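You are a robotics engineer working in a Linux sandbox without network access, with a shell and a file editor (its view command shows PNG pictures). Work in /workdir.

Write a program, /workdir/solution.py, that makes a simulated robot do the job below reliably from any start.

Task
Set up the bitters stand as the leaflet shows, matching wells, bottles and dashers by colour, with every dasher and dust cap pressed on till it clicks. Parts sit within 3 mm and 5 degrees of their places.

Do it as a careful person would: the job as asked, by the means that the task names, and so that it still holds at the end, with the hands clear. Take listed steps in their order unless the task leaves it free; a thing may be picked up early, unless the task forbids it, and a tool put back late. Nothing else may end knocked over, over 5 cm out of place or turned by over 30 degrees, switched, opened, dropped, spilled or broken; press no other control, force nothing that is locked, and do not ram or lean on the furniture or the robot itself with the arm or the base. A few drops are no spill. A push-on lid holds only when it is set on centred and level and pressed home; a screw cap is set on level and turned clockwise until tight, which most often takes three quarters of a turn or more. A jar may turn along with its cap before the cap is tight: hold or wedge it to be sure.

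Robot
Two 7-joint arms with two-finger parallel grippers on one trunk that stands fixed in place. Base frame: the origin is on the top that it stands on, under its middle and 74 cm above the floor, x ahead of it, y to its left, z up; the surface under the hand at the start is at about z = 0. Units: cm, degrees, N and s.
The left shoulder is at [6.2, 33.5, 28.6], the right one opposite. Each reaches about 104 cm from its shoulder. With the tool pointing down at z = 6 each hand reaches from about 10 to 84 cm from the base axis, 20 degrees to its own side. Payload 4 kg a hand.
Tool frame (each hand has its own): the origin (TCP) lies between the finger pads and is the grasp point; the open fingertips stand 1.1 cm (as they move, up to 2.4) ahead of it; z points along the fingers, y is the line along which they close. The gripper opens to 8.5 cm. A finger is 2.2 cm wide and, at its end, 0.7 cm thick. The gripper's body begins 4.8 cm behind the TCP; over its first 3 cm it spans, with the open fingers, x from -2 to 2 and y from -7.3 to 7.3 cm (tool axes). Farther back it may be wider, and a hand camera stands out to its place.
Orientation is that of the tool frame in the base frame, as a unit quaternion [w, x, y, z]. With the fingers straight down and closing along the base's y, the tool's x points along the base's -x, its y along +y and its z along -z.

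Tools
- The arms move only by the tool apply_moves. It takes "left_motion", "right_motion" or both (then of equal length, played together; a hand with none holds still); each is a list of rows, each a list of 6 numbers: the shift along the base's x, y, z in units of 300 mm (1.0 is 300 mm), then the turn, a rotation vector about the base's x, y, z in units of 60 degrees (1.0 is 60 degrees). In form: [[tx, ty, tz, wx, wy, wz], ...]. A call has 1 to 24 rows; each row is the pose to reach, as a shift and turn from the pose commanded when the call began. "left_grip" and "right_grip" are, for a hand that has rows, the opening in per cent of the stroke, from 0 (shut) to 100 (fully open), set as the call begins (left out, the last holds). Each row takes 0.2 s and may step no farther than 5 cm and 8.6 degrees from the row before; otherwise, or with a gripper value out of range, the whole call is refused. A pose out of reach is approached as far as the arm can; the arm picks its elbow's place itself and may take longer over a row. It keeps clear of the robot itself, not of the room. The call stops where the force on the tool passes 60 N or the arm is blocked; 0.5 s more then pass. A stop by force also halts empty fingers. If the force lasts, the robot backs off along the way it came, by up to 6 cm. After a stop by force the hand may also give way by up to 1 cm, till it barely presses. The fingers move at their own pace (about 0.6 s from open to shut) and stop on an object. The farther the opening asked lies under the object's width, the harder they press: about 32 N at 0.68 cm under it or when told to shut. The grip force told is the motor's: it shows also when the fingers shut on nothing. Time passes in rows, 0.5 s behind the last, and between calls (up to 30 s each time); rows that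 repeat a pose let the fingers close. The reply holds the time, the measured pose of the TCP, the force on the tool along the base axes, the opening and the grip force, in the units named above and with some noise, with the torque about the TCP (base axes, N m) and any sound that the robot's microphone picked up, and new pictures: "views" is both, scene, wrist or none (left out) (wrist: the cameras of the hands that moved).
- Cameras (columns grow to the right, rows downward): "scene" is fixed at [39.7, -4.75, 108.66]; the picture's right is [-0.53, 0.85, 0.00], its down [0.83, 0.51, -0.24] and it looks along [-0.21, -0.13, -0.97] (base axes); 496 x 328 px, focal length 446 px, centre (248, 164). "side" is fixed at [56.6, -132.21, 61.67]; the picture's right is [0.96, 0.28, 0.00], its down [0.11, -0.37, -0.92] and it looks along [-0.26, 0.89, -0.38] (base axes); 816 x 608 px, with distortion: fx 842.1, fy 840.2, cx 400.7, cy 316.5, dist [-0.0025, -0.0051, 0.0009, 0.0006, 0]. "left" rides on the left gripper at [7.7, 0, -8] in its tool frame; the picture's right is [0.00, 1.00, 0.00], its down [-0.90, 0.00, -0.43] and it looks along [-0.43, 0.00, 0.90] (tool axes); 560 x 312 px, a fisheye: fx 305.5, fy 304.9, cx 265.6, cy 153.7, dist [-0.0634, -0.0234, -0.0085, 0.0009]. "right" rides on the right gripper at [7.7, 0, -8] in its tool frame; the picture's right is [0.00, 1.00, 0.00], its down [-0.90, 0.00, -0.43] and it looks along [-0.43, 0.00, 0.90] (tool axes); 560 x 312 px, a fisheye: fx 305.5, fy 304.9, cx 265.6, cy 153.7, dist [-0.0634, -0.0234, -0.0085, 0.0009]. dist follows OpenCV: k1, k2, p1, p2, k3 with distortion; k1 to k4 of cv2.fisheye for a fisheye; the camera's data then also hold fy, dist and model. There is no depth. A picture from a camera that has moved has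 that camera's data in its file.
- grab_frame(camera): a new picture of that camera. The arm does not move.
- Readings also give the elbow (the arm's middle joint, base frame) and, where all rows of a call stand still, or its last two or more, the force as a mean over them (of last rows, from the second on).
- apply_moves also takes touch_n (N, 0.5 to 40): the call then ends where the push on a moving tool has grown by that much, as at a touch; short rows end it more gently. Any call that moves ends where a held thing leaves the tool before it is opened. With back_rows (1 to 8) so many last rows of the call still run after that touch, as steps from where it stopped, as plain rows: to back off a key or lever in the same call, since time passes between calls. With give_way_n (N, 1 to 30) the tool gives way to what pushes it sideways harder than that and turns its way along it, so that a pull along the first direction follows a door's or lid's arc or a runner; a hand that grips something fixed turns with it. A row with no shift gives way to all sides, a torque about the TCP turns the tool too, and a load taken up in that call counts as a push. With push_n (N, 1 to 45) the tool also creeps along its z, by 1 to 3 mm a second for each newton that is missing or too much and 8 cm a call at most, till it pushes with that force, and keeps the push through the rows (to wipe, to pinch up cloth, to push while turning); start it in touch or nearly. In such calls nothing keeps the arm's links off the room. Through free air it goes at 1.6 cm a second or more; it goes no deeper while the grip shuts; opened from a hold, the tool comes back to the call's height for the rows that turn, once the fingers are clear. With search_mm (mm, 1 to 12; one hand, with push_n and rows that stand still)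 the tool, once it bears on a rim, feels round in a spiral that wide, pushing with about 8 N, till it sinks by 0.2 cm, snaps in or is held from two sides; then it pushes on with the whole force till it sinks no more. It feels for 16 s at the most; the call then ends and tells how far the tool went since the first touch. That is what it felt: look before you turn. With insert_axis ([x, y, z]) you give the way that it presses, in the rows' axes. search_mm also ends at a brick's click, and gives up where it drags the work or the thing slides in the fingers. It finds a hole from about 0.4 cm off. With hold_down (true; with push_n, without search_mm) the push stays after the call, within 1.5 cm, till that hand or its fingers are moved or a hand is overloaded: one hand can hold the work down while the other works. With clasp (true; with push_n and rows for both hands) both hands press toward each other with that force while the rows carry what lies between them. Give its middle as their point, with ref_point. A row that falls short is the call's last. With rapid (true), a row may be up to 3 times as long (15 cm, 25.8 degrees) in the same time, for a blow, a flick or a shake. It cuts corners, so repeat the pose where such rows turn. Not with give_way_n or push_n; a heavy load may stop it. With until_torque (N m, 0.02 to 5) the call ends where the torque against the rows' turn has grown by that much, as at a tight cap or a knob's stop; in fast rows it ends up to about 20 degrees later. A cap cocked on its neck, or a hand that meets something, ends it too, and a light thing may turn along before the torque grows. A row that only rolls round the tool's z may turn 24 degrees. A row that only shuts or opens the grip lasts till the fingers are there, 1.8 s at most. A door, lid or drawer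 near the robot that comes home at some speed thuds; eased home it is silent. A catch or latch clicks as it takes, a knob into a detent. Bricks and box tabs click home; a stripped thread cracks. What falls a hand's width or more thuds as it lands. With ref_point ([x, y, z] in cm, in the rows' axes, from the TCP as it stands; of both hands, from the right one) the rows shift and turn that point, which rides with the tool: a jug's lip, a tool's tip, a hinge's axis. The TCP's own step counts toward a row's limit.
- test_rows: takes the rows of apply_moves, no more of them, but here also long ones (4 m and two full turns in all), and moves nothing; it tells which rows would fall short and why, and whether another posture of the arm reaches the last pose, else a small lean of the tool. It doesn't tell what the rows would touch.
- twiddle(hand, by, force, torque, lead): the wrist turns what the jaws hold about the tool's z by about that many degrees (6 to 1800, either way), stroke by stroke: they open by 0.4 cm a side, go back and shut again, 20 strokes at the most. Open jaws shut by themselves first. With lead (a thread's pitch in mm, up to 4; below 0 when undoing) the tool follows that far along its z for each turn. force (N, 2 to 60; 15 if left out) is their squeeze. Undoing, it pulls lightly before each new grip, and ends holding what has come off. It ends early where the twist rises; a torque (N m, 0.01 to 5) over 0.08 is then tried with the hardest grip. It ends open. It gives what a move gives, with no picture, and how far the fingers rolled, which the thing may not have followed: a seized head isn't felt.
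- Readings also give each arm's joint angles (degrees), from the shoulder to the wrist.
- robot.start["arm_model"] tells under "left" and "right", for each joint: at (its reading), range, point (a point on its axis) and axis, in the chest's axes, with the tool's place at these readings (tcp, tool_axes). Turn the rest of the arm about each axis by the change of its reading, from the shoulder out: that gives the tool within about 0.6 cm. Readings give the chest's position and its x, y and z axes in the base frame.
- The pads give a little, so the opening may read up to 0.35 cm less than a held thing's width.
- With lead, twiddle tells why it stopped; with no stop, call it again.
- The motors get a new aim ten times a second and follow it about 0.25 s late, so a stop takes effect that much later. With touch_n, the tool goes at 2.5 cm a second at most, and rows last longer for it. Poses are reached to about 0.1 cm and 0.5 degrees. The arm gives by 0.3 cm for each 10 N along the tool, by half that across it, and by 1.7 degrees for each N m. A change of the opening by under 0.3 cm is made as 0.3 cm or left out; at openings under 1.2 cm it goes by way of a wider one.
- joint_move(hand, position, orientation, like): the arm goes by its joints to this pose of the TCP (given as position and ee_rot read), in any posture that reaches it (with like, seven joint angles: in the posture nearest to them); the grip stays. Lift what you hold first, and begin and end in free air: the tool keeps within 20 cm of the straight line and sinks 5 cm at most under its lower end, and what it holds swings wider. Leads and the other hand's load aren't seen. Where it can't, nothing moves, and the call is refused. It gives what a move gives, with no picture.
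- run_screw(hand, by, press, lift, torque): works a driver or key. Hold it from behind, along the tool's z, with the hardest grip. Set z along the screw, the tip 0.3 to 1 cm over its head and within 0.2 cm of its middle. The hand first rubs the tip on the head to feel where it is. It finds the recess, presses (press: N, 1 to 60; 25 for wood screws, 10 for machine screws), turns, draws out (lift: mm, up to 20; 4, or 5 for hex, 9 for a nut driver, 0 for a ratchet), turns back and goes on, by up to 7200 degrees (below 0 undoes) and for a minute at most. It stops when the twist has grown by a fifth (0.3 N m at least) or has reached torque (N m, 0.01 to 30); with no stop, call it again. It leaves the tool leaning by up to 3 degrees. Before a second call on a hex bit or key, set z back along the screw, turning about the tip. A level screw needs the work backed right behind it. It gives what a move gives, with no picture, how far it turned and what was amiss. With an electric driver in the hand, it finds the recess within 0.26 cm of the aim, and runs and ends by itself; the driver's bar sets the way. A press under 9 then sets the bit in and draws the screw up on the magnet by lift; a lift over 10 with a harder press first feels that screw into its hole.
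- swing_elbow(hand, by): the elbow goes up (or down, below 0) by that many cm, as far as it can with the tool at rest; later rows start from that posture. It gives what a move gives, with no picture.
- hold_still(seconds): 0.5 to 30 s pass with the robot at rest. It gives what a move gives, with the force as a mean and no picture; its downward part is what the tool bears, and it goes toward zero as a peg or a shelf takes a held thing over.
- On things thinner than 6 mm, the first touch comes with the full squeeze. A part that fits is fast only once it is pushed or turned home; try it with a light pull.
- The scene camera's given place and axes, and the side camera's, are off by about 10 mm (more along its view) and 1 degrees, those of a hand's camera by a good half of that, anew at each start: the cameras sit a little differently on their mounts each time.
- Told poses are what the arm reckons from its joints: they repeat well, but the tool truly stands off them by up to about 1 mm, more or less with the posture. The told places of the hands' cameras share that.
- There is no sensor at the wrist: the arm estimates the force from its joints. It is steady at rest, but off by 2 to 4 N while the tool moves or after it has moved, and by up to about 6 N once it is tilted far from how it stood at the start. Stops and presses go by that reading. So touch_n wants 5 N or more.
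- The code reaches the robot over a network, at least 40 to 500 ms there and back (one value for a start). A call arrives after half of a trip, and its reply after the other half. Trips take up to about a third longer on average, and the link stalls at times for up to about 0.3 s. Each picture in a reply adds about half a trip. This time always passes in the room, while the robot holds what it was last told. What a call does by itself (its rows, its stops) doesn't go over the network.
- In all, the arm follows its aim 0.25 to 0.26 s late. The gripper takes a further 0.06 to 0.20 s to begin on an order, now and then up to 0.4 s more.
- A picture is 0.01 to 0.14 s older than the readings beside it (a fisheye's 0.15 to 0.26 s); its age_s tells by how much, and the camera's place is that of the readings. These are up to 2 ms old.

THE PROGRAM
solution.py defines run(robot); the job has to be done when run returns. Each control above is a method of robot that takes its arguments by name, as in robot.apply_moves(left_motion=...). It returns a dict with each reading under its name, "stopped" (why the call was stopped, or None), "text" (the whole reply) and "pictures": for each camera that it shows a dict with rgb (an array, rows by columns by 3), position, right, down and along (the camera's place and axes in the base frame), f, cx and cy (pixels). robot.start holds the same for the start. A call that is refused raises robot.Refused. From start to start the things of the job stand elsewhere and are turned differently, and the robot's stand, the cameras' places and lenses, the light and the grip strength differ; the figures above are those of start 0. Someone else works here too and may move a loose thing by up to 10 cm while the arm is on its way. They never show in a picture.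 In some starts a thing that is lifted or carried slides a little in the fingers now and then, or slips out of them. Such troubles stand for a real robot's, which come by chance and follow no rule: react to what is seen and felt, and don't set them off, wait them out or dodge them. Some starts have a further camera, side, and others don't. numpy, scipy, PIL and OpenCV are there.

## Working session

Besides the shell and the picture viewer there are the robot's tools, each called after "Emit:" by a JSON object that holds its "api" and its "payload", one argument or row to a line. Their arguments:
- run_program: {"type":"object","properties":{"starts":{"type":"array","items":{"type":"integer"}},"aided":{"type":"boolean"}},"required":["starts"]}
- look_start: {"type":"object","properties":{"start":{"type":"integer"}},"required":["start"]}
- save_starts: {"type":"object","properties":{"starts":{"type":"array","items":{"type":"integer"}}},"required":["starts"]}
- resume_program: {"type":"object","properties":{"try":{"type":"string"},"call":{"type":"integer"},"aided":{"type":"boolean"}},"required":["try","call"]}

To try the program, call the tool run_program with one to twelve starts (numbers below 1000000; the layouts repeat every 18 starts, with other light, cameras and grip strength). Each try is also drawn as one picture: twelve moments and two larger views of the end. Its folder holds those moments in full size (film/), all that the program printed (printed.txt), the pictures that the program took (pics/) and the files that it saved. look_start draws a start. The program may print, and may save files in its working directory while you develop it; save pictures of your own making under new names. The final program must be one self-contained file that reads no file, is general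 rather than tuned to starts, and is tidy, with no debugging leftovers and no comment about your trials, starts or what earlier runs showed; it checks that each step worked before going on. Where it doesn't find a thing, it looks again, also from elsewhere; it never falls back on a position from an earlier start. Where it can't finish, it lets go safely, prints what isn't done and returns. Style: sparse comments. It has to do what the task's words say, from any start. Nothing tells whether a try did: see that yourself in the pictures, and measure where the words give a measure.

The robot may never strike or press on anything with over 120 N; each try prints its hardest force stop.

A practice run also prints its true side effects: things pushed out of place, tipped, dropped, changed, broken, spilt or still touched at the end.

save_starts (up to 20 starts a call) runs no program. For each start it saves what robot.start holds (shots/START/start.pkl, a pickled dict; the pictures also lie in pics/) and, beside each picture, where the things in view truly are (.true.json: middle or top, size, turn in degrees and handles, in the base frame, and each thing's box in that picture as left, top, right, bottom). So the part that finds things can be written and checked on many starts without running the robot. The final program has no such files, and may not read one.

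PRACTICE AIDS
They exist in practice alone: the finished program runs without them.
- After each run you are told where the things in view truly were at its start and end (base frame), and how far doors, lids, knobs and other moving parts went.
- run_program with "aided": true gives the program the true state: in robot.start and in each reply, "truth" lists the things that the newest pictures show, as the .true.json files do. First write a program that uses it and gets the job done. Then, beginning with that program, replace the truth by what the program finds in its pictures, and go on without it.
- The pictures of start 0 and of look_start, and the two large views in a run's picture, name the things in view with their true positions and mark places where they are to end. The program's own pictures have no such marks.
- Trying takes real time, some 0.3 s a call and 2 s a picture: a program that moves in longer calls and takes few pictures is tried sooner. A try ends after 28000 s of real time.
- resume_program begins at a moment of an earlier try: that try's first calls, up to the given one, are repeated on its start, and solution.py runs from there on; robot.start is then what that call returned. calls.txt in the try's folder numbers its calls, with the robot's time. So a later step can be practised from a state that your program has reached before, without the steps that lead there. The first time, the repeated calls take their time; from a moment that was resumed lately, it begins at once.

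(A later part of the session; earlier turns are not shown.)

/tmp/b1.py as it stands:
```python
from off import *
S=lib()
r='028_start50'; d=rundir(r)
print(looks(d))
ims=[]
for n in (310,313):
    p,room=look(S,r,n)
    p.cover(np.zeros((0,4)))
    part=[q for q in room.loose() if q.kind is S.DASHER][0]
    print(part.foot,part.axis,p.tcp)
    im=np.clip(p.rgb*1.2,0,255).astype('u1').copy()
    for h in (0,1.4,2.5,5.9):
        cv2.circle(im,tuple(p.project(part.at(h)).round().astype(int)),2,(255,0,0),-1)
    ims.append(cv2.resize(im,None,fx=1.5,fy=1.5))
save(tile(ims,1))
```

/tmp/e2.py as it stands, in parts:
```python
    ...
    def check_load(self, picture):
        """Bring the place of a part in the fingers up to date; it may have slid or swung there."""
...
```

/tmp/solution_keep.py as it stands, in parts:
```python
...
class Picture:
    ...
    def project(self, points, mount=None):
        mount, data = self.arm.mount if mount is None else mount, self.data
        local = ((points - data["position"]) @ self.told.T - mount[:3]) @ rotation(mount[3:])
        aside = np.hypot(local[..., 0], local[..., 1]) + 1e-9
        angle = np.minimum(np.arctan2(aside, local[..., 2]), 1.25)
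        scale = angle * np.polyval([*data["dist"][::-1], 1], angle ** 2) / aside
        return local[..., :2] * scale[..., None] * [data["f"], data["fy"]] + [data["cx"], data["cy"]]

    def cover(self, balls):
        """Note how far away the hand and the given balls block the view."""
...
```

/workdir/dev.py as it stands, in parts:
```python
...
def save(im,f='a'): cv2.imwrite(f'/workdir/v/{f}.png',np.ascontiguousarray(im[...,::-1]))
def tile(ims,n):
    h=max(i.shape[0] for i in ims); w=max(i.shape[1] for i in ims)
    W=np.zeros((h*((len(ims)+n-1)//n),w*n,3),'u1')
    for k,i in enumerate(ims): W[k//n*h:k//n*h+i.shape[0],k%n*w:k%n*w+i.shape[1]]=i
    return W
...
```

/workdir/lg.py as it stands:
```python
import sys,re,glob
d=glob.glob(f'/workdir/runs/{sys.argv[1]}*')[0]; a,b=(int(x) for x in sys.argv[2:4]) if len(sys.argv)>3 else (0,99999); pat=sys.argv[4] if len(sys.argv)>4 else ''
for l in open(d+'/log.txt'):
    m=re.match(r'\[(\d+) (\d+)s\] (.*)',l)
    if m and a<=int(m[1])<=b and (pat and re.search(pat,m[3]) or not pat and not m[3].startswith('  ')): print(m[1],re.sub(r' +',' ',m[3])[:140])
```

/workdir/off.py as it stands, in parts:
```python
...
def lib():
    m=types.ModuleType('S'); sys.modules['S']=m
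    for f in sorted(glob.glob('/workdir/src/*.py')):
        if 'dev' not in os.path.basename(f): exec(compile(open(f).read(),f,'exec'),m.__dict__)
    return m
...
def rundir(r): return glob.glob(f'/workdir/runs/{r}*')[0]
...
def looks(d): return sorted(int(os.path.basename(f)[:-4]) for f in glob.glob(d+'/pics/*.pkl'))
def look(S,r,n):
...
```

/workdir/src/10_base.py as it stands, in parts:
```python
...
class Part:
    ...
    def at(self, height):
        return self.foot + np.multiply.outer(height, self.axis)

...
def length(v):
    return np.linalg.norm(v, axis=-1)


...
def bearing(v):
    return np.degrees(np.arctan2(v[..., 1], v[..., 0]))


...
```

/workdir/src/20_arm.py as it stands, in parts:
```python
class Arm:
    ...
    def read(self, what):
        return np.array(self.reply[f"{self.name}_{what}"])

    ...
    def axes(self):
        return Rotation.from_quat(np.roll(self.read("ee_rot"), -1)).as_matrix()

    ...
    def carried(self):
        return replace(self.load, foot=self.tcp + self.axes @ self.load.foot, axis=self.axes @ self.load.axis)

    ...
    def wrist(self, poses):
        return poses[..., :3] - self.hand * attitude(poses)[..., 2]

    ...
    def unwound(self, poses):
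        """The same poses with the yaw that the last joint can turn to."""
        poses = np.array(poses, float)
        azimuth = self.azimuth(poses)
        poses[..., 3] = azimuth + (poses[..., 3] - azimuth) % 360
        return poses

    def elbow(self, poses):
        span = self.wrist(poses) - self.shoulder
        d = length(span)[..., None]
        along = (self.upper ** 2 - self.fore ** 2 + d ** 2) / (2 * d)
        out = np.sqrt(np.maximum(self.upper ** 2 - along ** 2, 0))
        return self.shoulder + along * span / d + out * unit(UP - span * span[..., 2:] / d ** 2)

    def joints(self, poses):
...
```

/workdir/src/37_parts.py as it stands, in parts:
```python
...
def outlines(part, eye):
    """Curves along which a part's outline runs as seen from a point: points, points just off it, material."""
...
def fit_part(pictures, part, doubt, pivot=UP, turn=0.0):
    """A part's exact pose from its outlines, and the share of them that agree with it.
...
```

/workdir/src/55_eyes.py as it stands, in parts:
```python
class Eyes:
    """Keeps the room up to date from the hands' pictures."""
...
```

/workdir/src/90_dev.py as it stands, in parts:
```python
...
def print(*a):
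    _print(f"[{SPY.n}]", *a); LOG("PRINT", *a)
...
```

View /workdir/v/a.png

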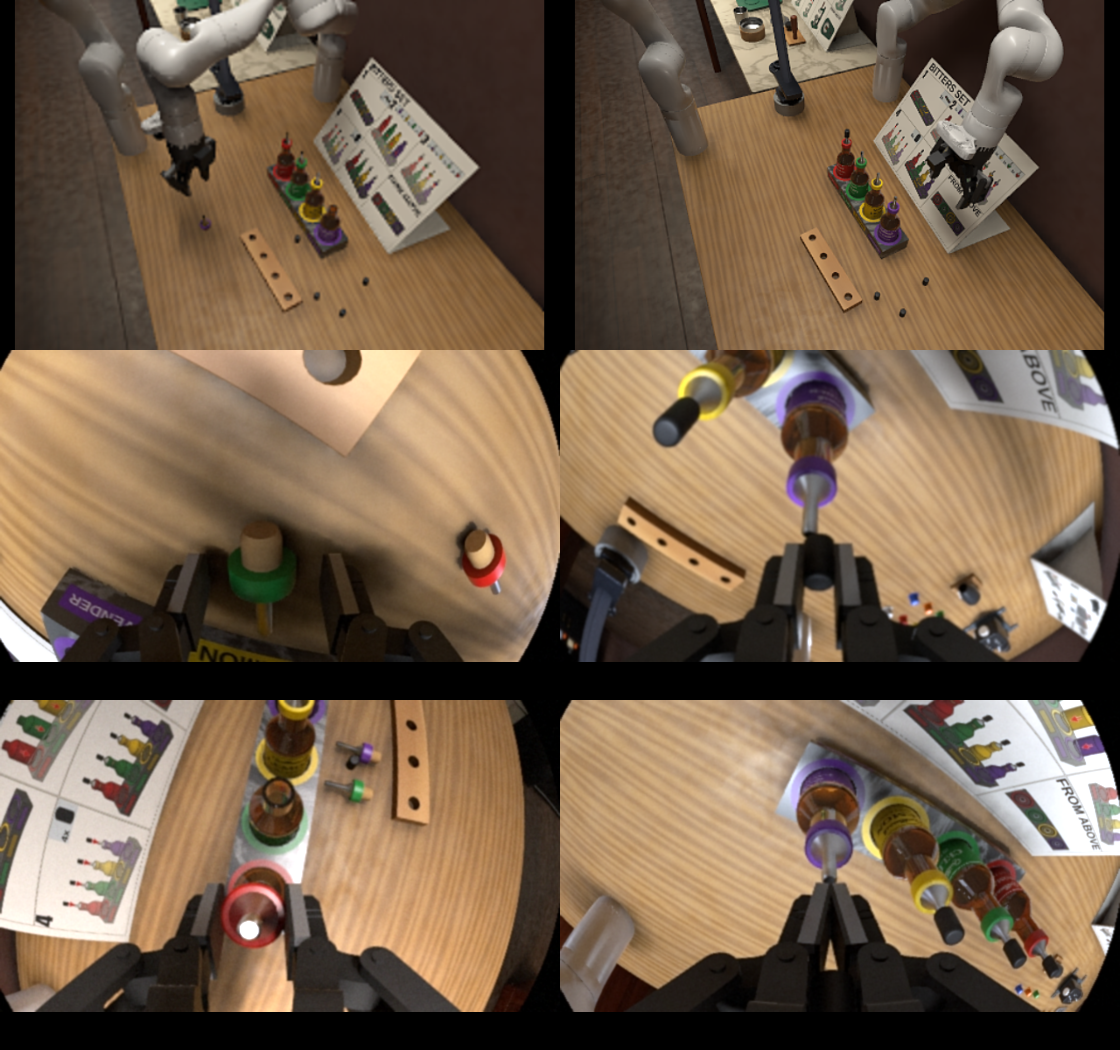

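```bash
cd /workdir && echo $PYTHONPATH; cat > py <<'E'
#!/bin/bash
PYTHONPATH=$PYTHONPATH:/workdir exec python3 "$@"
E
chmod +x py; ./py /tmp/b1.py
```

```text
[1, 2, 6, 10, 14, 18, 21, 26, 30, 34, 40, 43, 46, 49, 52, 56, 61, 66, 71, 81, 84, 87, 90, 94, 98, 102, 106, 110, 115, 118, 125, 127, 134, 143, 146, 155, 157, 164, 168, 171, 178, 180, 187, 192, 195, 203, 205, 212, 217, 220, 227, 229, 238, 244, 247, 254, 256, 268, 275, 278, 285, 287, 299, 310, 313, 323, 326, 329, 332, 341, 344, 347, 350, 353, 359, 362, 365, 369, 378, 381, 384, 387, 392, 396, 399, 406, 410, 416, 419, 422, 431, 434, 437, 440, 443, 447, 450, 458, 461, 464, 467, 472, 478, 481, 484, 488, 492, 501, 504, 507, 510, 513]
[ 16.79 -26.48   1.35] [-0.12 -0.99  0.  ] [ 17.1 -23.7  18.9]
[ 16.83 -26.53   1.34] [-0.13 -0.99  0.  ] [ 16.65 -28.01   3.  ]
```

View /workdir/v/a.png

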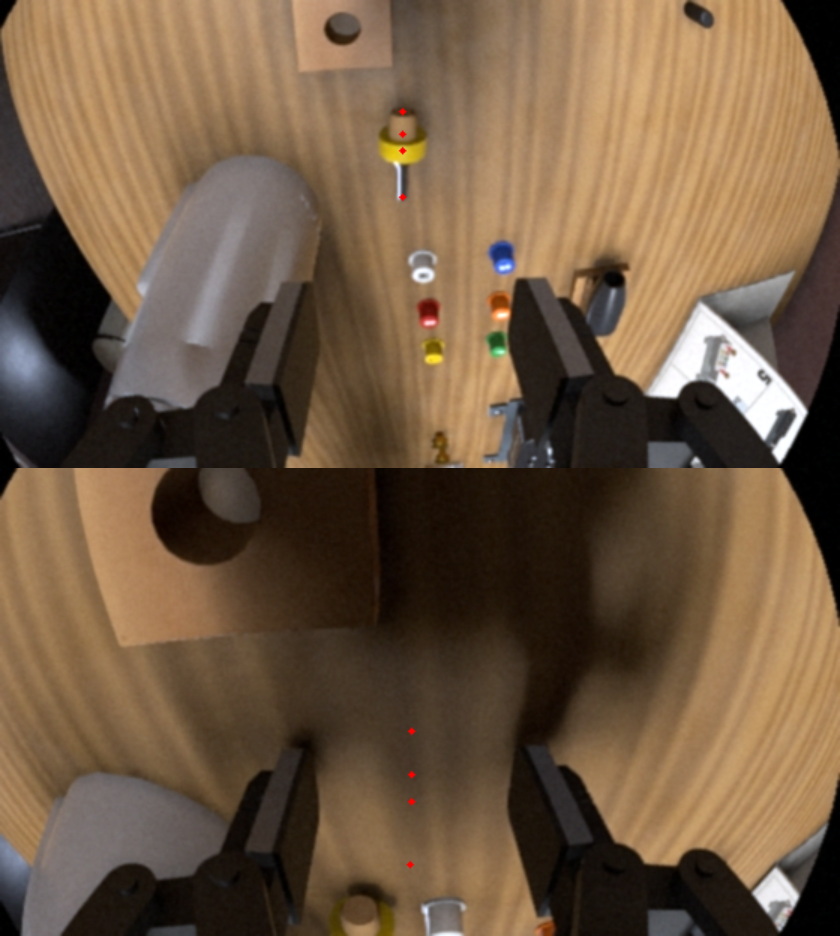

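```bash
cd /workdir; grep -h "Setback\|pressed firmly\|CRASH" runs/02[2-8]*/printed.txt | sed 's/^\[[0-9]*\] //; s/\(red\|green\|yellow\|purple\|black\) //' | sort | uniq -c | sort -rn | cut -c1-200; echo; grep -c "elbow near wall\|leant" runs/028*/log.txt; echo; python3 lg.py 028_start38 296 345; echo; python3 lg.py 028_start43 415 440
```

```text
      6 Setback: the bottle is no longer where it was.
      4 Setback: no dasher is within reach.
      3 Setback: the spot for the dasher is not free.
      3 Setback: the dust cap is no longer where it was.
      2 The dasher was pressed firmly, but no click was heard.
      2 Setback: there is no way to carry the dasher.
      2 Setback: there is no way to carry the bottle.
      2 Setback: the right arm did not get there: it fell short.
      2 Setback: the fingers did not close on the dasher.
      2 Setback: the dasher is not between the fingers.
      2 Setback: no dust cap is within reach.
      2 CRASH NoWay('no free way for the right arm') [('views', 1240), ('use', 1231), ('park', 1227), ('travel', 1217), ('route', 981)]
      1 Setback: the right arm did not get there: stopped in row 1 (right hand): the held thing left the tool; the commanded pose is now the measuone.
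      1 Setback: the dasher is not where it belongs.
      1 Setback: the dasher is no longer where it was.
      1 Setback: the bottle slipped out of the fingers.
      1 Setback: the bottle is not where it belongs.
      1 CRASH Trouble('there is no way to carry the dasher') [('run', 1514), ('work', 1507), ('recover', 1480), ('set_down', 1359), ('carry', 1342)]
      1 CRASH Trouble('the left arm did not get there: stopped in row 5 (left hand): the arm was blocked; the commanded pose is now the measuone') [('survey', 1294), ('views', 1242), ('travel', 1219),
      1 CRASH Trouble('the left arm did not get there: None') [('work', 1507), ('recover', 1482), ('move', 321), ('follow', 315), ('send', 303)]
      1 CRASH NoWay('no free way for the left arm') [('views', 1240), ('use', 1231), ('park', 1227), ('travel', 1217), ('route', 981)]

runs/028_start36/log.txt:1
runs/028_start38/log.txt:0
runs/028_start40/log.txt:0
runs/028_start41/log.txt:0
runs/028_start43/log.txt:0
runs/028_start44/log.txt:2
runs/028_start46/log.txt:0
runs/028_start48/log.txt:0
runs/028_start50/log.txt:0
runs/028_start53/log.txt:0

296 feel [ 0.18 -0.18] dz 1.3 [-0.1 -0.1 0.9] [ 0.06 -0.03]
299 feel [ 0.25 -0.07] dz 1.26 [ 0.2 -0.2 1. ] [-0. 0.07]
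302 feel [0.25 0.07] dz 1.18 [-0.6 0.5 0.6] [0.03 0.05]
305 feel [0.18 0.18] dz 0.62 [0.7 0.1 0. ] [0.04 0.04]
306 press 20 [ 0.3 -1. 10.6] 17.49 0
307 apply_moves heard: snap
307 press 23 [ 1.3 -0.5 8.7] 16.71 1
310 PRINT Setback: the right arm did not get there: it fell short.

418 load [-0.03 -0. -0. ] -0.0 0.66 2.69
422 load [-0.02 -0.01 -0.01] -0.1 0.73 2.69
424 set down 0.08183237581117764 -0.4
430 PRINT Setback: the right arm did not get there: it fell short.
```

```bash
cd /workdir && python3 lg.py 028_start43 670 730 | grep -v "^[0-9]* check"; echo;  python3 lg.py 028_start53 590 720 | grep -v "^[0-9]* check"; grep -n "black dust cap \[" runs/028_start43/log.txt | tail -12;  grep -n "black dust cap \[" runs/028_start53/log.txt | tail -12
```

```text
672 load [0.02 0.07 0.03] 0.0 0.64 2.69
674 set down 0.004783020113657166 -0.3
677 shift yellow dasher [29. 22. 0.] 405.0
681 pick yellow dasher right [ 29. 22. 3. 404.8 0. ] 4.8 6.3
682 track yellow dasher [ 0.17 -0.06 -0. ] 0.7 0.68
685 track yellow dasher [-0. -0.02 0.02] 0.28 0.33
685 PRINT Setback: the yellow dasher is not between the fingers.
716 fit_stand [ 31.62 -3.39 265.88] 98 0.89
716 block [ 22.4 -16.9 90. ] 0.4387945
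716 stock 10 

591 track black dust cap [-0.02 0.01 0. ] 0.89 0.84
592 grip 1.32 29.9 [0.72 0.06 3.11]
598 load [-0.06 0.01 -0.04] 0.1 0.62 1.29
598 track yellow dasher [0.09 0.17 0.03] 0.64 0.89
600 load [-0.04 -0. 0.01] -0.0 0.94 1.29
600 track yellow dasher [-0.01 0.01 0.02] 0.68 0.85
603 feel [0. 0.] dz 0.13 [1. 0.7 3. ] [0.02 0.04]
604 press 20 [ 0.2 -0.2 11.6] 20.88 0
605 apply_moves heard: snap
605 press 23 [-1.2 -1. 16.2] 20.77 1
609 track black dust cap [-0.07 -0.03 -0.07] 0.76 0.93
609 PRINT Setback: no dust cap is within reach.
642 fit_stand [47.44 5.03 4.27] 450 0.89
642 block [ 60.2 -10. 186. ] 0.7196939
642 stock 12 
642 PRINT Setback: no dust cap is within reach.
675 fit_stand [47.47 5.03 4.54] 294 0.89
675 block [ 60.2 -10. 6. ] 0.6484041
675 stock 12 
681 pick black dust cap right [ 75.8 -0.1 3.1 60. -30. ] 3.5 9.4
682 track black dust cap [ 0.01 -0.05 -0.01] 0.7 0.98
685 track black dust cap [0. 0.02 0. ] 0.89 0.91
686 grip 1.32 29.5 [ 0.75 -0.03 3.04]
692 load [-0.02 0.02 0.02] 0.0 0.94 1.32
692 track purple dasher [0.02 0.06 0.01] 0.75 0.79
694 load [-0.05 0.02 0. ] 0.0 0.88 1.32
694 track purple dasher [-0. -0. 0.05] 0.72 0.84
697 feel [0. 0.] dz 0.19 [ 1.1 -0.2 2.6] [0.08 0.05]
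698 press 20 [ 0.3 -0.5 10.5] 20.95 0
699 apply_moves heard: snap
699 press 23 [-0.2 0.2 16.2] 20.84 1
703 track black dust cap [-0.06 0.01 -0.06] 0.63 0.95
713 fit_stand [47.45 5.07 4.45] 368 0.93
716 PRINT end: home 12, sim 1120s real 1584s cpu 114s
387:[912 1412s] track black dust cap [-0.01  0.04 -0.  ] 0.85 0.98
388:[915 1417s] track black dust cap [ 0.01 -0.02 -0.04] 0.34 0.78
397:[932 1441s] track black dust cap [-0.19  0.05 -0.06] 0.56 0.93
399:[937 1450s] track black dust cap [ 0.02 -0.02 -0.  ] 0.86 0.98
400:[940 1455s] track black dust cap [ 0.01  0.02 -0.06] 0.76 0.91
409:[957 1479s] track black dust cap [-0.11 -0.02 -0.04] 0.81 0.9
411:[962 1486s] track black dust cap [ 0.01  0.02 -0.  ] 0.84 0.98
412:[965 1491s] track black dust cap [ 0.    0.03 -0.1 ] 0.45 0.86
421:[983 1516s] track black dust cap [-0.12  0.02 -0.04] 0.8 0.95
423:[989 1526s] track black dust cap [ 0.03  0.04 -0.  ] 0.84 0.98
424:[992 1531s] track black dust cap [-0.01  0.   -0.08] 0.65 0.77
434:[1010 1556s] track black dust cap [ 0.    0.16 -0.03] 0.84 0.98
241:[555 862s] track black dust cap [-0.04 -0.14 -0.04] 0.85 0.95
243:[561 871s] track black dust cap [ 0.02  0.01 -0.01] 0.79 0.98
244:[564 876s] track black dust cap [-0.01  0.03 -0.08] 0.79 0.77
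254:[582 904s] track black dust cap [-0.07 -0.1  -0.06] 0.54 0.95
256:[588 912s] track black dust cap [ 0.05 -0.01 -0.01] 0.74 0.98
257:[591 917s] track black dust cap [-0.02  0.01  0.  ] 0.89 0.84
267:[609 943s] track black dust cap [-0.07 -0.03 -0.07] 0.76 0.93
280:    black dust cap [34.8  7.6  0. ] [0. 0. 1.]
294:    black dust cap [76.2  0.7  0. ] [0. 0. 1.]
296:[682 1066s] track black dust cap [ 0.01 -0.05 -0.01] 0.7 0.98
297:[685 1071s] track black dust cap [0.   0.02 0.  ] 0.89 0.91
307:[703 1097s] track black dust cap [-0.06  0.01 -0.06] 0.63 0.95
```

```bash
cd /workdir && grep -n "black\b.*\[\|^ *dust cap\|PRINT\|stock\|  dust cap" runs/028_start53/log.txt | grep -v "track\|check\|pick" | cut -c1-170 | head -60; python3 lg.py 028_start43 0 2000 "PRINT|shift|pick|stock"
```

```text
20:[121 155s]    dust cap black [54.8 -2.8] ['-0.0: 0.76 0.73', '0.6: 0.87 0.45']
21:[121 155s]    dust cap black [70.8 -2.8] ['0.0: 0.57 0.91', '0.6: 0.53 0.68']
22:[121 155s]    dust cap black [72.   9.2] ['-0.0: 0.52 0.92', '0.6: 0.50 0.62']
23:[121 155s]    dust cap black [76.4  0.4] ['0.0: 0.43 0.93', '0.6: 0.45 0.71']
24:[121 155s]    dust cap black [52.4  9.6] ['0.0: 0.44 0.28']
25:[121 155s]    dust cap black [54.4  9.6] ['0.0: 0.44 0.26']
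26:[121 155s] stock 12 
35:    black dust cap [54.2 -2.5 -0. ] [0. 0. 1.] 
36:    black dust cap [70.6 -2.9  0. ] [0. 0. 1.] 
37:    black dust cap [71.9  9.2 -0. ] [0. 0. 1.] 
38:    black dust cap [76.3  0.6  0. ] [0. 0. 1.]
74:[204 310s] PRINT Setback: the green bottle slipped out of the fingers.
90:[237 353s]    dust cap black [54.4 -2.4] ['-0.0: 0.64 0.89']
91:[237 353s]    dust cap black [76.4  0.8] ['0.6: 0.39 0.57']
92:[237 353s]    dust cap black [70.8 -2.4] ['-0.0: 0.32 0.99', '0.6: 0.40 0.50']
93:[237 353s]    dust cap black [72.   9.2] ['0.0: 0.40 0.99', '0.7: 0.41 0.75']
94:[237 353s]    dust cap black [-10.  -10.4] ['0.6: 0.44 0.37']
95:[237 353s]    dust cap black [53.2  9.6] ['0.0: 0.42 0.00']
96:[237 353s]    dust cap black [-10.  -23.2] ['0.6: 0.46 0.33']
97:[237 353s] stock 11 
103:    black dust cap [54.2 -2.4 -0. ] [0. 0. 1.] 
104:    black dust cap [71.8  9.2  0. ] [0. 0. 1.] 
105:    black dust cap [70.6 -2.8 -0. ] [0. 0. 1.]
121:[264 403s]    dust cap black [54.4 -2.8] ['0.0: 0.66 0.81']
122:[264 403s]    dust cap black [76.4  0.8] ['-0.0: 0.35 0.99', '0.6: 0.40 0.61']
123:[264 403s]    dust cap black [72.   9.2] ['-0.0: 0.42 0.98', '0.6: 0.39 0.52']
124:[264 403s]    dust cap black [70.8 -2.8] ['-0.0: 0.36 0.99', '0.6: 0.45 0.55']
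125:[264 403s]    dust cap black [59.2 10. ] ['-0.0: 0.65 0.59']
126:[264 403s]    dust cap black [53.6  9.6] ['-0.0: 0.72 0.32']
127:[264 403s]    dust cap black [56.8 10. ] ['0.0: 0.62 0.43']
128:[264 403s]    dust cap black [-10.  -10.4] ['0.6: 0.44 0.37']
129:[264 403s] stock 12 
135:    black dust cap [54.2 -2.5  0. ] [0. 0. 1.] 
136:    black dust cap [71.8  9.2 -0. ] [0. 0. 1.] 
137:    black dust cap [58.6  9.6 -0. ] [0. 0. 1.] 
138:    black dust cap [70.6 -2.8 -0. ] [0. 0. 1.]
268:[609 943s] PRINT Setback: no dust cap is within reach.
276:[642 1003s]    dust cap black [76.4  0.4] ['0.0: 0.35 0.95', '0.7: 0.41 0.58']
277:[642 1003s]    dust cap black [57.2  9.6] ['0.0: 0.60 0.45']
278:[642 1003s]    dust cap black [34.  8.] ['0.0: 0.45 0.77']
279:[642 1003s] stock 12 
280:    black dust cap [34.8  7.6  0. ] [0. 0. 1.]
281:[642 1003s] PRINT Setback: no dust cap is within reach.
289:[675 1054s]    dust cap black [76.4  0.8] ['0.0: 0.44 0.93', '0.7: 0.41 0.41']
290:[675 1054s]    dust cap black [37.6  8.4] ['0.0: 0.56 0.42']
291:[675 1054s]    dust cap black [45.2  8.8] ['-0.0: 0.52 0.70']
292:[675 1054s]    dust cap black [42.4  8.8] ['0.0: 0.48 0.42']
293:[675 1054s] stock 12 
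294:    black dust cap [76.2  0.7  0. ] [0. 0. 1.]
313:[716 1120s] PRINT end: home 12, sim 1120s real 1584s cpu 114s
107 stock 12 
110 pick green bottle left [ 31.5 35.3 13.6 240. -15. ] 4.6 10.3
134 pick purple bottle left [ 27.5 19.3 13.6 195. -15. ] 4.6 10.3
159 pick red bottle left [ 8.8 8.9 13.6 135. -15. ] 4.6 10.3
189 pick yellow bottle right [ 20.6 30.7 13.6 165. 0. ] 4.6 9.7
220 pick red dasher left [ 22.4 -19.9 4.6 255. 0. ] 4.8 10.1
244 pick purple dasher left [ 13.3 -15.4 3.6 240. 0. ] 4.8 11.1
276 pick green dasher left [ 16. -8.5 3.6 195. 0. ] 4.8 11.1
298 shift yellow dasher [ 9. -13. 0.] 45.0
303 pick yellow dasher left [ 15.2 -28.3 3. 172.4 -15. ] 4.8 3.9
316 PRINT Setback: the spot for the yellow dasher is not free.
376 stock 12 
376 shift yellow dasher [18. 5. 0.] 255.0
381 pick yellow dasher right [ 18.4 4.4 3. 225.2 -15. ] 4.8 6.8
393 PRINT Setback: the spot for the yellow dasher is not free.
430 PRINT Setback: the right arm did not get there: it fell short.
461 stock 12 
461 shift yellow dasher [29. 22. 0.] 255.0
469 pick yellow dasher right [ 27. 22.1 3. 259.1 0. ] 4.8 6.9
485 shift yellow dasher [29. 22. 0.] 255.0
489 pick yellow dasher right [ 29. 22. 3. 255.2 0. ] 4.8 7.1
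505 shift yellow dasher [29. 22. 0.] 255.0
510 pick yellow dasher right [ 28.9 21.6 3. 255. 15. ] 4.8 6.5
526 shift yellow dasher [29. 22. 0.] 255.0
536 pick yellow dasher left [ 28.9 21.5 3. 255.1 15. ] 4.8 6.2
552 shift yellow dasher [29. 22. 0.] 255.0
558 pick yellow dasher left [ 29.4 23.1 2.7 255.1 -45. ] 4.8 6.1
575 shift yellow dasher [29. 22. 0.] 405.0
584 pick yellow dasher right [ 29.1 22.5 3. 255. -15. ] 4.8 6.0
602 shift yellow dasher [29. 22. 0.] 240.0
613 pick yellow dasher left [ 29.6 22.6 2.8 225. -30. ] 4.8 6.4
629 shift yellow dasher [29. 22. 0.] 225.0
634 pick yellow dasher left [ 29.3 22.3 3. 240. -15. ] 4.8 6.1
650 shift yellow dasher [29. 22. 0.] 405.0
661 pick yellow dasher right [ 28.7 21.7 3. 405.1 -15. ] 4.8 6.4
677 shift yellow dasher [29. 22. 0.] 405.0
681 pick yellow dasher right [ 29. 22. 3. 404.8 0. ] 4.8 6.3
685 PRINT Setback: the yellow dasher is not between the fingers.
716 stock 10 
754 stock 12 
763 PRINT The green dasher was pressed firmly, but no click was heard.
763 shift yellow dasher [29. 22. 0.] 225.0
768 pick yellow dasher right [ 30.6 16.2 3. 276.8 -15. ] 4.8 6.8
785 shift yellow dasher [29. 22. 0.] 45.0
794 pick yellow dasher left [29.3 22.3 3. 44.6 15. ] 4.8 6.1
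810 shift yellow dasher [29. 22. 0.] 60.0
815 pick yellow dasher left [ 28.2 21.2 2.7 44.9 -45. ] 4.8 5.7
832 shift yellow dasher [22. 19. 0.] 75.0
837 pick yellow dasher left [ 28.6 21.2 2.8 59.7 -30. ] 4.8 6.7
854 shift yellow dasher [ 9. -13. 0.] None
859 pick yellow dasher left [ 21.7 17.8 2.7 75. -45. ] 4.8 6.1
883 pick yellow dasher left [ 9. -13. 3.6 -30. 0. ] 4.8 11.1
911 pick black dust cap left [ 43.7 -19.3 3.3 0. 0. ] 3.5 11.1
936 pick black dust cap left [ 28.6 -24.3 3.3 30. 0. ] 3.5 10.8
961 pick black dust cap left [ 51.5 -16.2 3.3 30. 0. ] 3.5 10.4
988 pick black dust cap left [ 38.9 -14.1 3.3 180. 0. ] 3.5 9.9
1024 PRINT end: home 12, sim 1581s real 1919s cpu 151s
```

```bash
cd /workdir && python3 lg.py 028_start38 255 300; python3 lg.py 028_start38 340 420 | grep -v " check"; grep -m1 "fit_stand" runs/028_start38/log.txt; sed -n 424,432p runs/028_start43/calls.txt
```

```text
257 track purple dasher [-0.01 -0.02 -0.03] 0.8 0.88
258 grip 2.72 33.4 [0.57 0. 3.64]
265 load [ 0.39 0.03 -0.07] -11.2 0.59 2.72
265 track purple bottle [-0.13 0.06 -0.02] 0.42 0.75
267 load [-0.01 -0.03 -0.01] -0.2 0.48 2.72
267 track purple bottle [-0.02 -0.02 -0.01] 0.57 0.62
269 feel [0. 0.] dz 1.21 [-0.2 -0.4 1.4] [ 0.03 -0.04]
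272 feel [-0.03 -0.13] dz 1.26 [ 0.1 -0.7 0.8] [-0.02 0.04]
275 feel [ 0.09 -0.09] dz 1.24 [-0.1 0. 0.4] [-0.01 0.02]
278 feel [0.13 0.03] dz 1.19 [0.1 0.2 0.2] [0.03 0.02]
281 feel [0.03 0.13] dz 1.22 [ 0.7 -0.3 0. ] [ 0.02 -0. ]
284 feel [-0.09 0.09] dz 1.29 [ 0.4 0.3 -0.5] [-0.01 0.08]
287 feel [-0.13 -0.03] dz 1.29 [-0.4 0.6 -0.4] [-0.03 -0. ]
290 feel [-0.07 -0.25] dz 1.26 [ 0.3 -0.4 0.1] [ 0.06 -0.01]
293 feel [ 0.07 -0.25] dz 1.26 [ 0.2 -0.8 0.9] [0.01 0.02]
296 feel [ 0.18 -0.18] dz 1.3 [-0.1 -0.1 0.9] [ 0.06 -0.03]
299 feel [ 0.25 -0.07] dz 1.26 [ 0.2 -0.2 1. ] [-0. 0.07]
348 fit_stand [39.85 -2.01 89.47] 833 0.84
348 block [ 22.4 -26.8 90. ] 0.6463484
348 stock 12 
351 track purple dasher [ 0. 0. -0.01] 0.84 0.87
354 press 22 [ 0. 0.6 14.5] 21.61 0
355 press 28 [-0.9 1.5 26.4] 21.6 0
356 press 34 [-1.8 1.9 31.7] 21.59 0
357 PRINT The purple dasher was pressed firmly, but no click was heard.
361 pick red dasher left [ 9. -20.5 3.6 210. -15. ] 4.8 10.2
362 track red dasher [ 0.07 -0.08 -0. ] 0.75 0.87
365 track red dasher [-0. -0.03 0.01] 0.69 0.81
366 grip 2.65 32.6 [ 0.43 -0.01 3.6 ]
373 load [-0.02 -0.04 -0.03] 0.4 0.71 2.65
373 track red bottle [ 0.08 -0.01 0.02] 0.25 0.75
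375 load [-0.01 0.03 -0. ] 0.1 0.68 2.65
375 track red bottle [0.04 0.01 0.02] 0.31 0.74
377 feel [0. 0.] dz 1.43 [ 0.1 -1.2 0.3] [ 0.03 -0.01]
381 feel [-0.09 -0.09] dz 0.19 [ 0.3 0.1 -0.5] [-0.04 -0.07]
382 press 20 [-1.2 1.3 11.1] 17.01 0
383 apply_moves heard: snap
383 press 23 [-3.2 2.2 16. ] 16.89 1
387 track red dasher [ 0. 0.01 -0.02] 0.82 0.77
392 pick yellow dasher left [ 16.4 -32.2 3.4 210. -30. ] 4.8 9.3
393 track yellow dasher [ 0.03 -0.03 -0. ] 0.77 0.7
396 track yellow dasher [ 0.04 -0.03 0.02] 0.73 0.65
397 grip 2.67 32.5 [0.97 0.07 3.32]
404 load [0.04 0. 0.03] -0.5 0.68 2.67
404 track yellow bottle [0.13 0.1 0. ] 0.42 0.56
406 load [0.01 0.08 0.01] -0.2 0.58 2.67
406 track yellow bottle [ 0.01 -0.07 -0.01] 0.41 0.55
409 feel [0. 0.] dz 0.12 [-0.5 -0.9 0.6] [ 0.04 -0.04]
410 press 20 [-1.1 -0.6 12.3] 16.78 0
411 apply_moves heard: snap
411 press 23 [-1.9 -0.4 20.2] 16.66 1
415 track yellow dasher [-0.04 -0. 0.02] 0.81 0.74
[74 114s] fit_stand [39.81 -2.04 89.62] [0.36, 0.37, 0.56, -0.34, 0.36, -0.09] 2888 0.88
424 643.5 s apply_moves
425 644.4 s apply_moves
426 645.8 s apply_moves
427 647.9 s apply_moves
428 649.2 s apply_moves
429 649.3 s test_rows
430 651.0 s apply_moves
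431 652.6 s hold_still
432 653.5 s swing_elbow
```

```bash
cd /workdir && cat > /tmp/b2.py <<'E'
from off import *
S=lib()
for r,a,b in (('028_start38',265,315),('028_start43',410,432)):
    d=rundir(r)
    for n in looks(d):
        if a<=n<=b:
            p,room=look(S,r,n)
            yaw=S.bearing(p.axes[:,1])-90; tilt=np.degrees(np.arctan2(p.axes[2,0],-p.axes[2,2]))
            arm=room.arms[p.arm.name=='right']; pose=arm.unwound(np.r_[p.tcp,yaw,tilt])
            print(r,n,p.arm.name,pose,arm.joints(pose).round(0),'elbow',arm.elbow(pose),'wrist',arm.wrist(pose), {k.name:v.round(0) for k,v in room.berths.items() if k is not arm})
E
./py /tmp/b2.py
```

```text
028_start38 265 right [ 39.93   9.58  23.84 255.   -15.01] [55. 46.  0. 52.  5. 97. 20.] elbow [23.98 -8.11 57.85] wrist [42.01 17.32 53.74] {'left': array([  6., 100.,  77., 270.,  80.])}
028_start38 267 right [ 39.97   9.85  18.91 255.28 -26.31] [ 57.  58.   0.  39.   9. 108.  20.] elbow [26.25 -2.89 50.67] wrist [43.45 23.12 46.65] {'left': array([  6., 100.,  77., 270.,  80.])}
028_start43 412 right [ 10.25  13.54   5.96 240.53 -14.48] [ 82.  47.   0.  86.  -6.  61. -18.] elbow [10.81 -2.44 57.42] wrist [14.05 20.28 35.92] {'left': array([  6., 100.,  77., 270.,  80.])}
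028_start43 418 right [ 14.31  19.69   5.9  240.   -21.15] [ 78.  59.   0.  60.  -6.  81. -16.] elbow [14.11  2.55 50.14] wrist [19.89 29.36 34.76] {'left': array([  6., 100.,  77., 270.,  80.])}
028_start43 422 right [ 27.17  22.78   5.98 254.81 -21.04] [70. 71.  0. 33.  2. 97.  4.] elbow [19.84  4.71 42.27] wrist [30.09 33.5  34.87] {'left': array([  6., 100.,  77., 270.,  80.])}
```

```bash
cd /workdir && cat > /tmp/b3.py <<'E'
from off import *
import sys
S=lib()
def draw(p,part,col,im,k,c):
    for pts,_,m in S.outlines(part,p.position):
        uv=(p.project(pts)-c)*k
        cv2.polylines(im,[(uv*8).round().astype(np.int32)],False,col,1,cv2.LINE_AA,3)
ims=[]
for r,n in [(a.split(':')[0],int(a.split(':')[1])) for a in sys.argv[1:]]:
    p,room=look(S,r,n); p.cover(np.zeros((0,4)))
    arm=p.arm
    part=arm.carried() if arm.load else min(room.parts,key=lambda q:S.length(q.at(q.kind.hold)-p.tcp))
    c=p.project(part.centre)-[60,60]; k=4
    A=np.array([[k,0,-k*c[0]],[0,k,-k*c[1]]]); im=cv2.warpAffine(np.clip(p.rgb*1.3,0,255).astype('u1'),A,(480,480),flags=cv2.INTER_CUBIC)
    draw(p,part,(0,255,255),im,k,c)
    if arm.load:
        print(n,S.fit_part([p],part,[.08,.08,.08],arm.axes[:,1],1.0)[1])
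        e=S.Eyes(None,room); e.check_load(p); draw(p,arm.carried(),(255,80,80),im,k,c)
    ims.append(im)
save(tile(ims,3))
E
./py /tmp/b3.py 028_start38:257 028_start38:265 028_start38:267 028_start43:412 028_start43:418 028_start38:373; ./py -c "
from off import *
S=lib(); p,room=look(S,'028_start38',265); a=room.arms[1]; print(a.upper,a.fore,a.hand)"; python3 lg.py 028_start43 380 432; python3 lg.py 028_start38 245 259
```

```text
265 0.53125
267 0.53125
412 0.53125
418 0.65625
373 0.6774193548387096
42.08607133007308 31.44425543720188 30.950021001608377
381 pick yellow dasher right [ 18.4 4.4 3. 225.2 -15. ] 4.8 6.8
382 track yellow dasher [0. 0.03 0. ] 0.75 0.75
385 track yellow dasher [ 0.05 -0.01 0.01] 0.7 0.7
386 grip 2.69 40.8 [-1.86 0.01 2.19]
393 load [-0.04 0.05 -0.01] 0.0 0.56 2.69
393 PRINT Setback: the spot for the yellow dasher is not free.
400 load [-0. 0.01 -0. ] 0.1 0.62 2.69
404 load [-0.04 -0.02 -0.01] 0.1 0.59 2.69
408 load [-0. 0.01 0.01] 0.0 0.56 2.69
412 load [ 0.08 -0.02 0.24] -6.3 0.7 2.69
418 load [-0.03 -0. -0. ] -0.0 0.66 2.69
422 load [-0.02 -0.01 -0.01] -0.1 0.73 2.69
424 set down 0.08183237581117764 -0.4
430 PRINT Setback: the right arm did not get there: it fell short.
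248 track green dasher [-0.15 0.03 0.01] 0.83 0.81
253 pick purple dasher right [ 16.4 -12.8 3.6 240. -15. ] 4.8 10.1
254 track purple dasher [-0.1 0. -0.01] 0.81 0.81
257 track purple dasher [-0.01 -0.02 -0.03] 0.8 0.88
258 grip 2.72 33.4 [0.57 0. 3.64]
```

View /workdir/v/a.png

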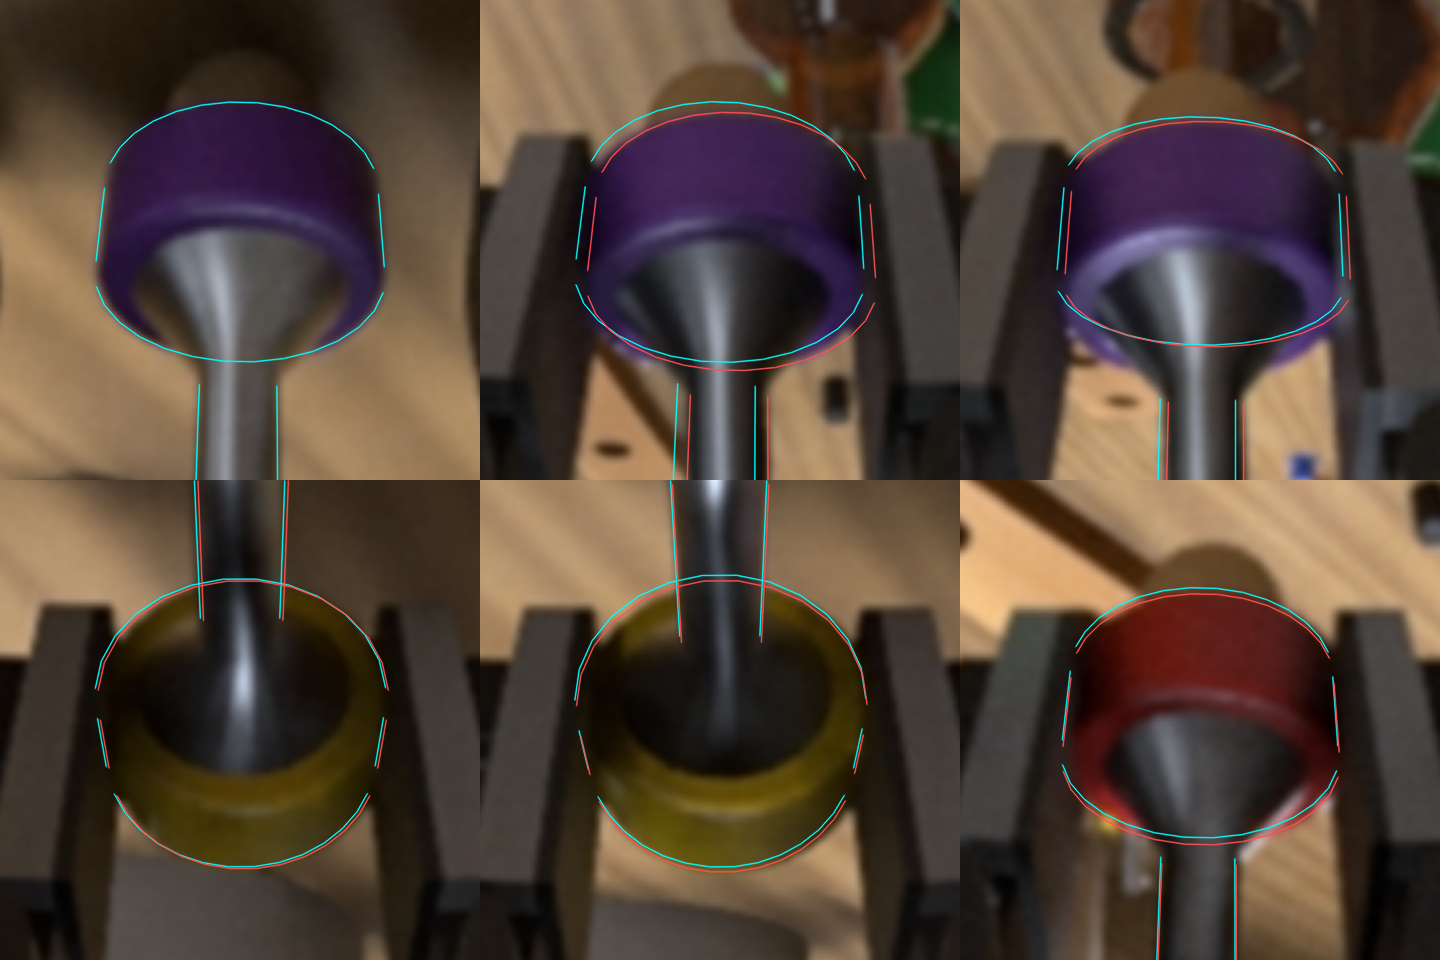

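```bash
cd /workdir && cat > /tmp/b4.py <<'E'
import re,glob,sys,numpy as np
for d in sorted(glob.glob('/workdir/runs/0[2-9]*')):
    if d.split('/')[-1][:3]<sys.argv[1]: continue
    try: L=open(d+'/log.txt').read().splitlines()
    except: continue
    what=''; n=0; out=[]
    for l in L:
        m=re.match(r'\[(\d+) \d+s\] pick (\w+ [a-z ]+?) (left|right) \[(.*?)\]',l)
        if m: what=m[2]+' t'+m[4].split()[-1]
        m=re.match(r'\[(\d+) \d+s\] load \[(.*?)\] (.*)',l)
        if m:
            v=np.array(m[2].split(),float); rest=m[3].split(); n+=1
            sw=float(rest[0]) if len(rest)>1 else 0; ag=float(rest[1]) if len(rest)>1 else float(rest[0])
            if np.linalg.norm(v)>0.16 or abs(sw)>2 or ag<0.4: out.append(f"   {m[1]} {what} {v} {rest}")
    print(d.split('/')[-1],n,'slip' if any('slipped' in l or 'left the tool' in l for l in L) else ''); 
    for o in out: print(o)
E
python3 /tmp/b4.py 022
```

```text
022_start36 0 
022_start37 24 
022_start38 14 
022_start40 24 
   169 green bottle t0. [-0.14  0.04 -0.07] ['0.4', '0.71']
   402 black dust cap t0. [-0. -0. -0.] ['0.0', '0.0']
   404 black dust cap t0. [0. 0. 0.] ['0.0', '0.0']
022_start42 25 
022_start43 15 
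022_start46 0 
022_start48 28 
022_start49 28 
022_start50 12 slip
022_start51 25 
022_start53 24 
   409 green dasher t-30. [-0.06  0.06 -0.06] ['0.4', '0.38']
024_start2 0 
024_start3 0 
025_start2 0 
027_start38 0 
028_start36 24 
028_start38 24 
   265 purple dasher t-15. [ 0.39  0.03 -0.07] ['-11.2', '0.59', '2.72']
028_start40 24 
   177 yellow bottle t-15. [-0.14  0.03 -0.1 ] ['0.3', '0.69', '2.27']
   262 green dasher t-15. [-0.18 -0.09 -0.02] ['3.0', '0.7', '2.69']
   323 red dasher t0. [-0.26  0.05  0.03] ['5.8', '0.71', '2.72']
028_start41 24 
028_start43 48 
   412 yellow dasher t-15. [ 0.08 -0.02  0.24] ['-6.3', '0.7', '2.69']
   547 yellow dasher t15. [ 0.06  0.04 -0.47] ['10.0', '0.61', '2.65']
   874 yellow dasher t-45. [-0.08  0.02  0.42] ['-5.4', '0.85', '2.69']
028_start44 25 
028_start46 25 
028_start48 30 
   413 green dasher t0. [ 0.03 -0.02  0.07] ['-12.2', '0.56', '2.72']
028_start50 14 
028_start53 28 slip
   185 purple bottle t0. [ 0.43 -0.1  -0.03] ['-1.9', '0.53', '2.24']
   187 purple bottle t0. [-0.05 -0.03  1.38] ['0.6', '0.63', '2.24']
   280 green bottle t0. [-0.17  0.   -0.02] ['0.7', '0.83', '2.27']
   377 green dasher t-30. [-0.05 -0.06 -0.12] ['-6.2', '0.55', '2.63']
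   401 purple dasher t-45. [-0.14  0.02 -0.09] ['-0.2', '0.68', '2.69']
```

```bash
cd /workdir && python3 lg.py 028_start53 172 206;  python3 lg.py 028_start40 255 272; python3 lg.py 028_start40 316 335; python3 lg.py 028_start48 405 425; python3 lg.py 028_start53 370 385; sed -i 's/c=p.project(part.centre)-\[60,60\]; k=4/k=2 if part.kind is S.BOTTLE else 4; c=p.project(part.at(9) if k==2 else part.centre)-240\/k/' /tmp/b3.py; ./py /tmp/b3.py 028_start53:185 028_start53:187 028_start40:262 028_start40:323 028_start48:413 028_start53:377
```

```text
173 pick purple bottle left [ 25.4 9.7 13.6 225. 0. ] 4.6 10.5
174 track purple bottle [ 0.05 -0.01 0.02] 0.54 0.69
177 track purple bottle [0.01 0.01 0.07] 0.66 0.64
178 grip 2.27 29.5 [-0.1 0.02 13.51]
185 load [ 0.43 -0.1 -0.03] -1.9 0.53 2.24
185 fit_stand [47.39 4.95 4.53] 81 0.91
187 load [-0.05 -0.03 1.38] 0.6 0.63 2.24
187 fit_stand [47.38 4.95 4.48] 145 0.94
190 feel [0. 0.] dz 0.47 [1.7 1.6 0.3] [ 0.01 -0.01]
194 track purple bottle [0.08 0.13 0.1 ] 0.43 0.75
198 pick green bottle left [ 11.3 5.2 13.6 225. 0. ] 4.6 10.4
199 track green bottle [ 0.12 -0.07 0.02] 0.55 0.7
202 track green bottle [-0.02 -0.01 -0.01] 0.68 0.64
203 grip 2.24 29.9 [-0.1 0.05 13.62]
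204 apply_moves stopped in row 6 (left hand): the held thing left the tool; the commanded pose is now the measured one
204 PRINT Setback: the green bottle slipped out of the fingers.
255 track green dasher [-0.01 -0.01 0.01] 0.76 0.87
256 grip 2.69 39.2 [0.52 0.01 3.59]
262 load [-0.18 -0.09 -0.02] 3.0 0.7 2.69
262 track green bottle [0.05 0.07 0.04] 0.49 0.76
264 load [-0. 0.06 0.01] -0.1 0.68 2.69
264 track green bottle [ 0.06 -0.02 0.08] 0.56 0.73
266 feel [0. 0.] dz 1.39 [-2.3 2. 0. ] [ 0.07 -0.01]
270 feel [-0.13 0. ] dz 0.22 [-2.6 -0.1 1.4] [-0.01 0.02]
271 press 20 [-3. -0.8 13.2] 17.03 0
272 apply_moves heard: snap
272 press 23 [-3.3 -0.3 18.2] 16.9 1
317 grip 2.72 38.6 [-0.01 -0.04 3.7 ]
323 load [-0.26 0.05 0.03] 5.8 0.71 2.72
323 track red bottle [ 0.08 -0.12 0.06] 0.28 0.74
325 load [-0. -0.01 -0.01] -0.1 0.68 2.72
325 track red bottle [0.04 0.01 0.07] 0.39 0.7
327 feel [0. 0.] dz 1.3 [ 0.1 -2.4 0.1] [ 0.02 -0.04]
330 feel [-0.13 0. ] dz 1.26 [-0.7 0. -1.7] [ 0.02 -0.02]
333 feel [-0.07 -0.11] dz 1.31 [-1.1 -0.7 -0.2] [ 0.04 -0.02]
405 track green dasher [-0.04 0.06 -0.03] 0.56 0.32
406 grip 2.72 27.5 [1.94 0.04 1.7 ]
413 load [ 0.03 -0.02 0.07] -12.2 0.56 2.72
415 set down -0.3159426882331 -0.7
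418 shift green dasher [22. 4. 0.] None
370 track green dasher [-0.03 -0.08 0.07] 0.51 0.72
371 grip 2.63 29.6 [ 1.67 -0.01 0.69]
377 load [-0.05 -0.06 -0.12] -6.2 0.55 2.63
379 set down 0.014773499884212171 -0.3
382 shift purple dasher [ 43. -21. 0.] 270.0
185 0.582089552238806
187 0.44776119402985076
262 0.696969696969697
323 0.4117647058823529
413 0.25
377 0.40625
```

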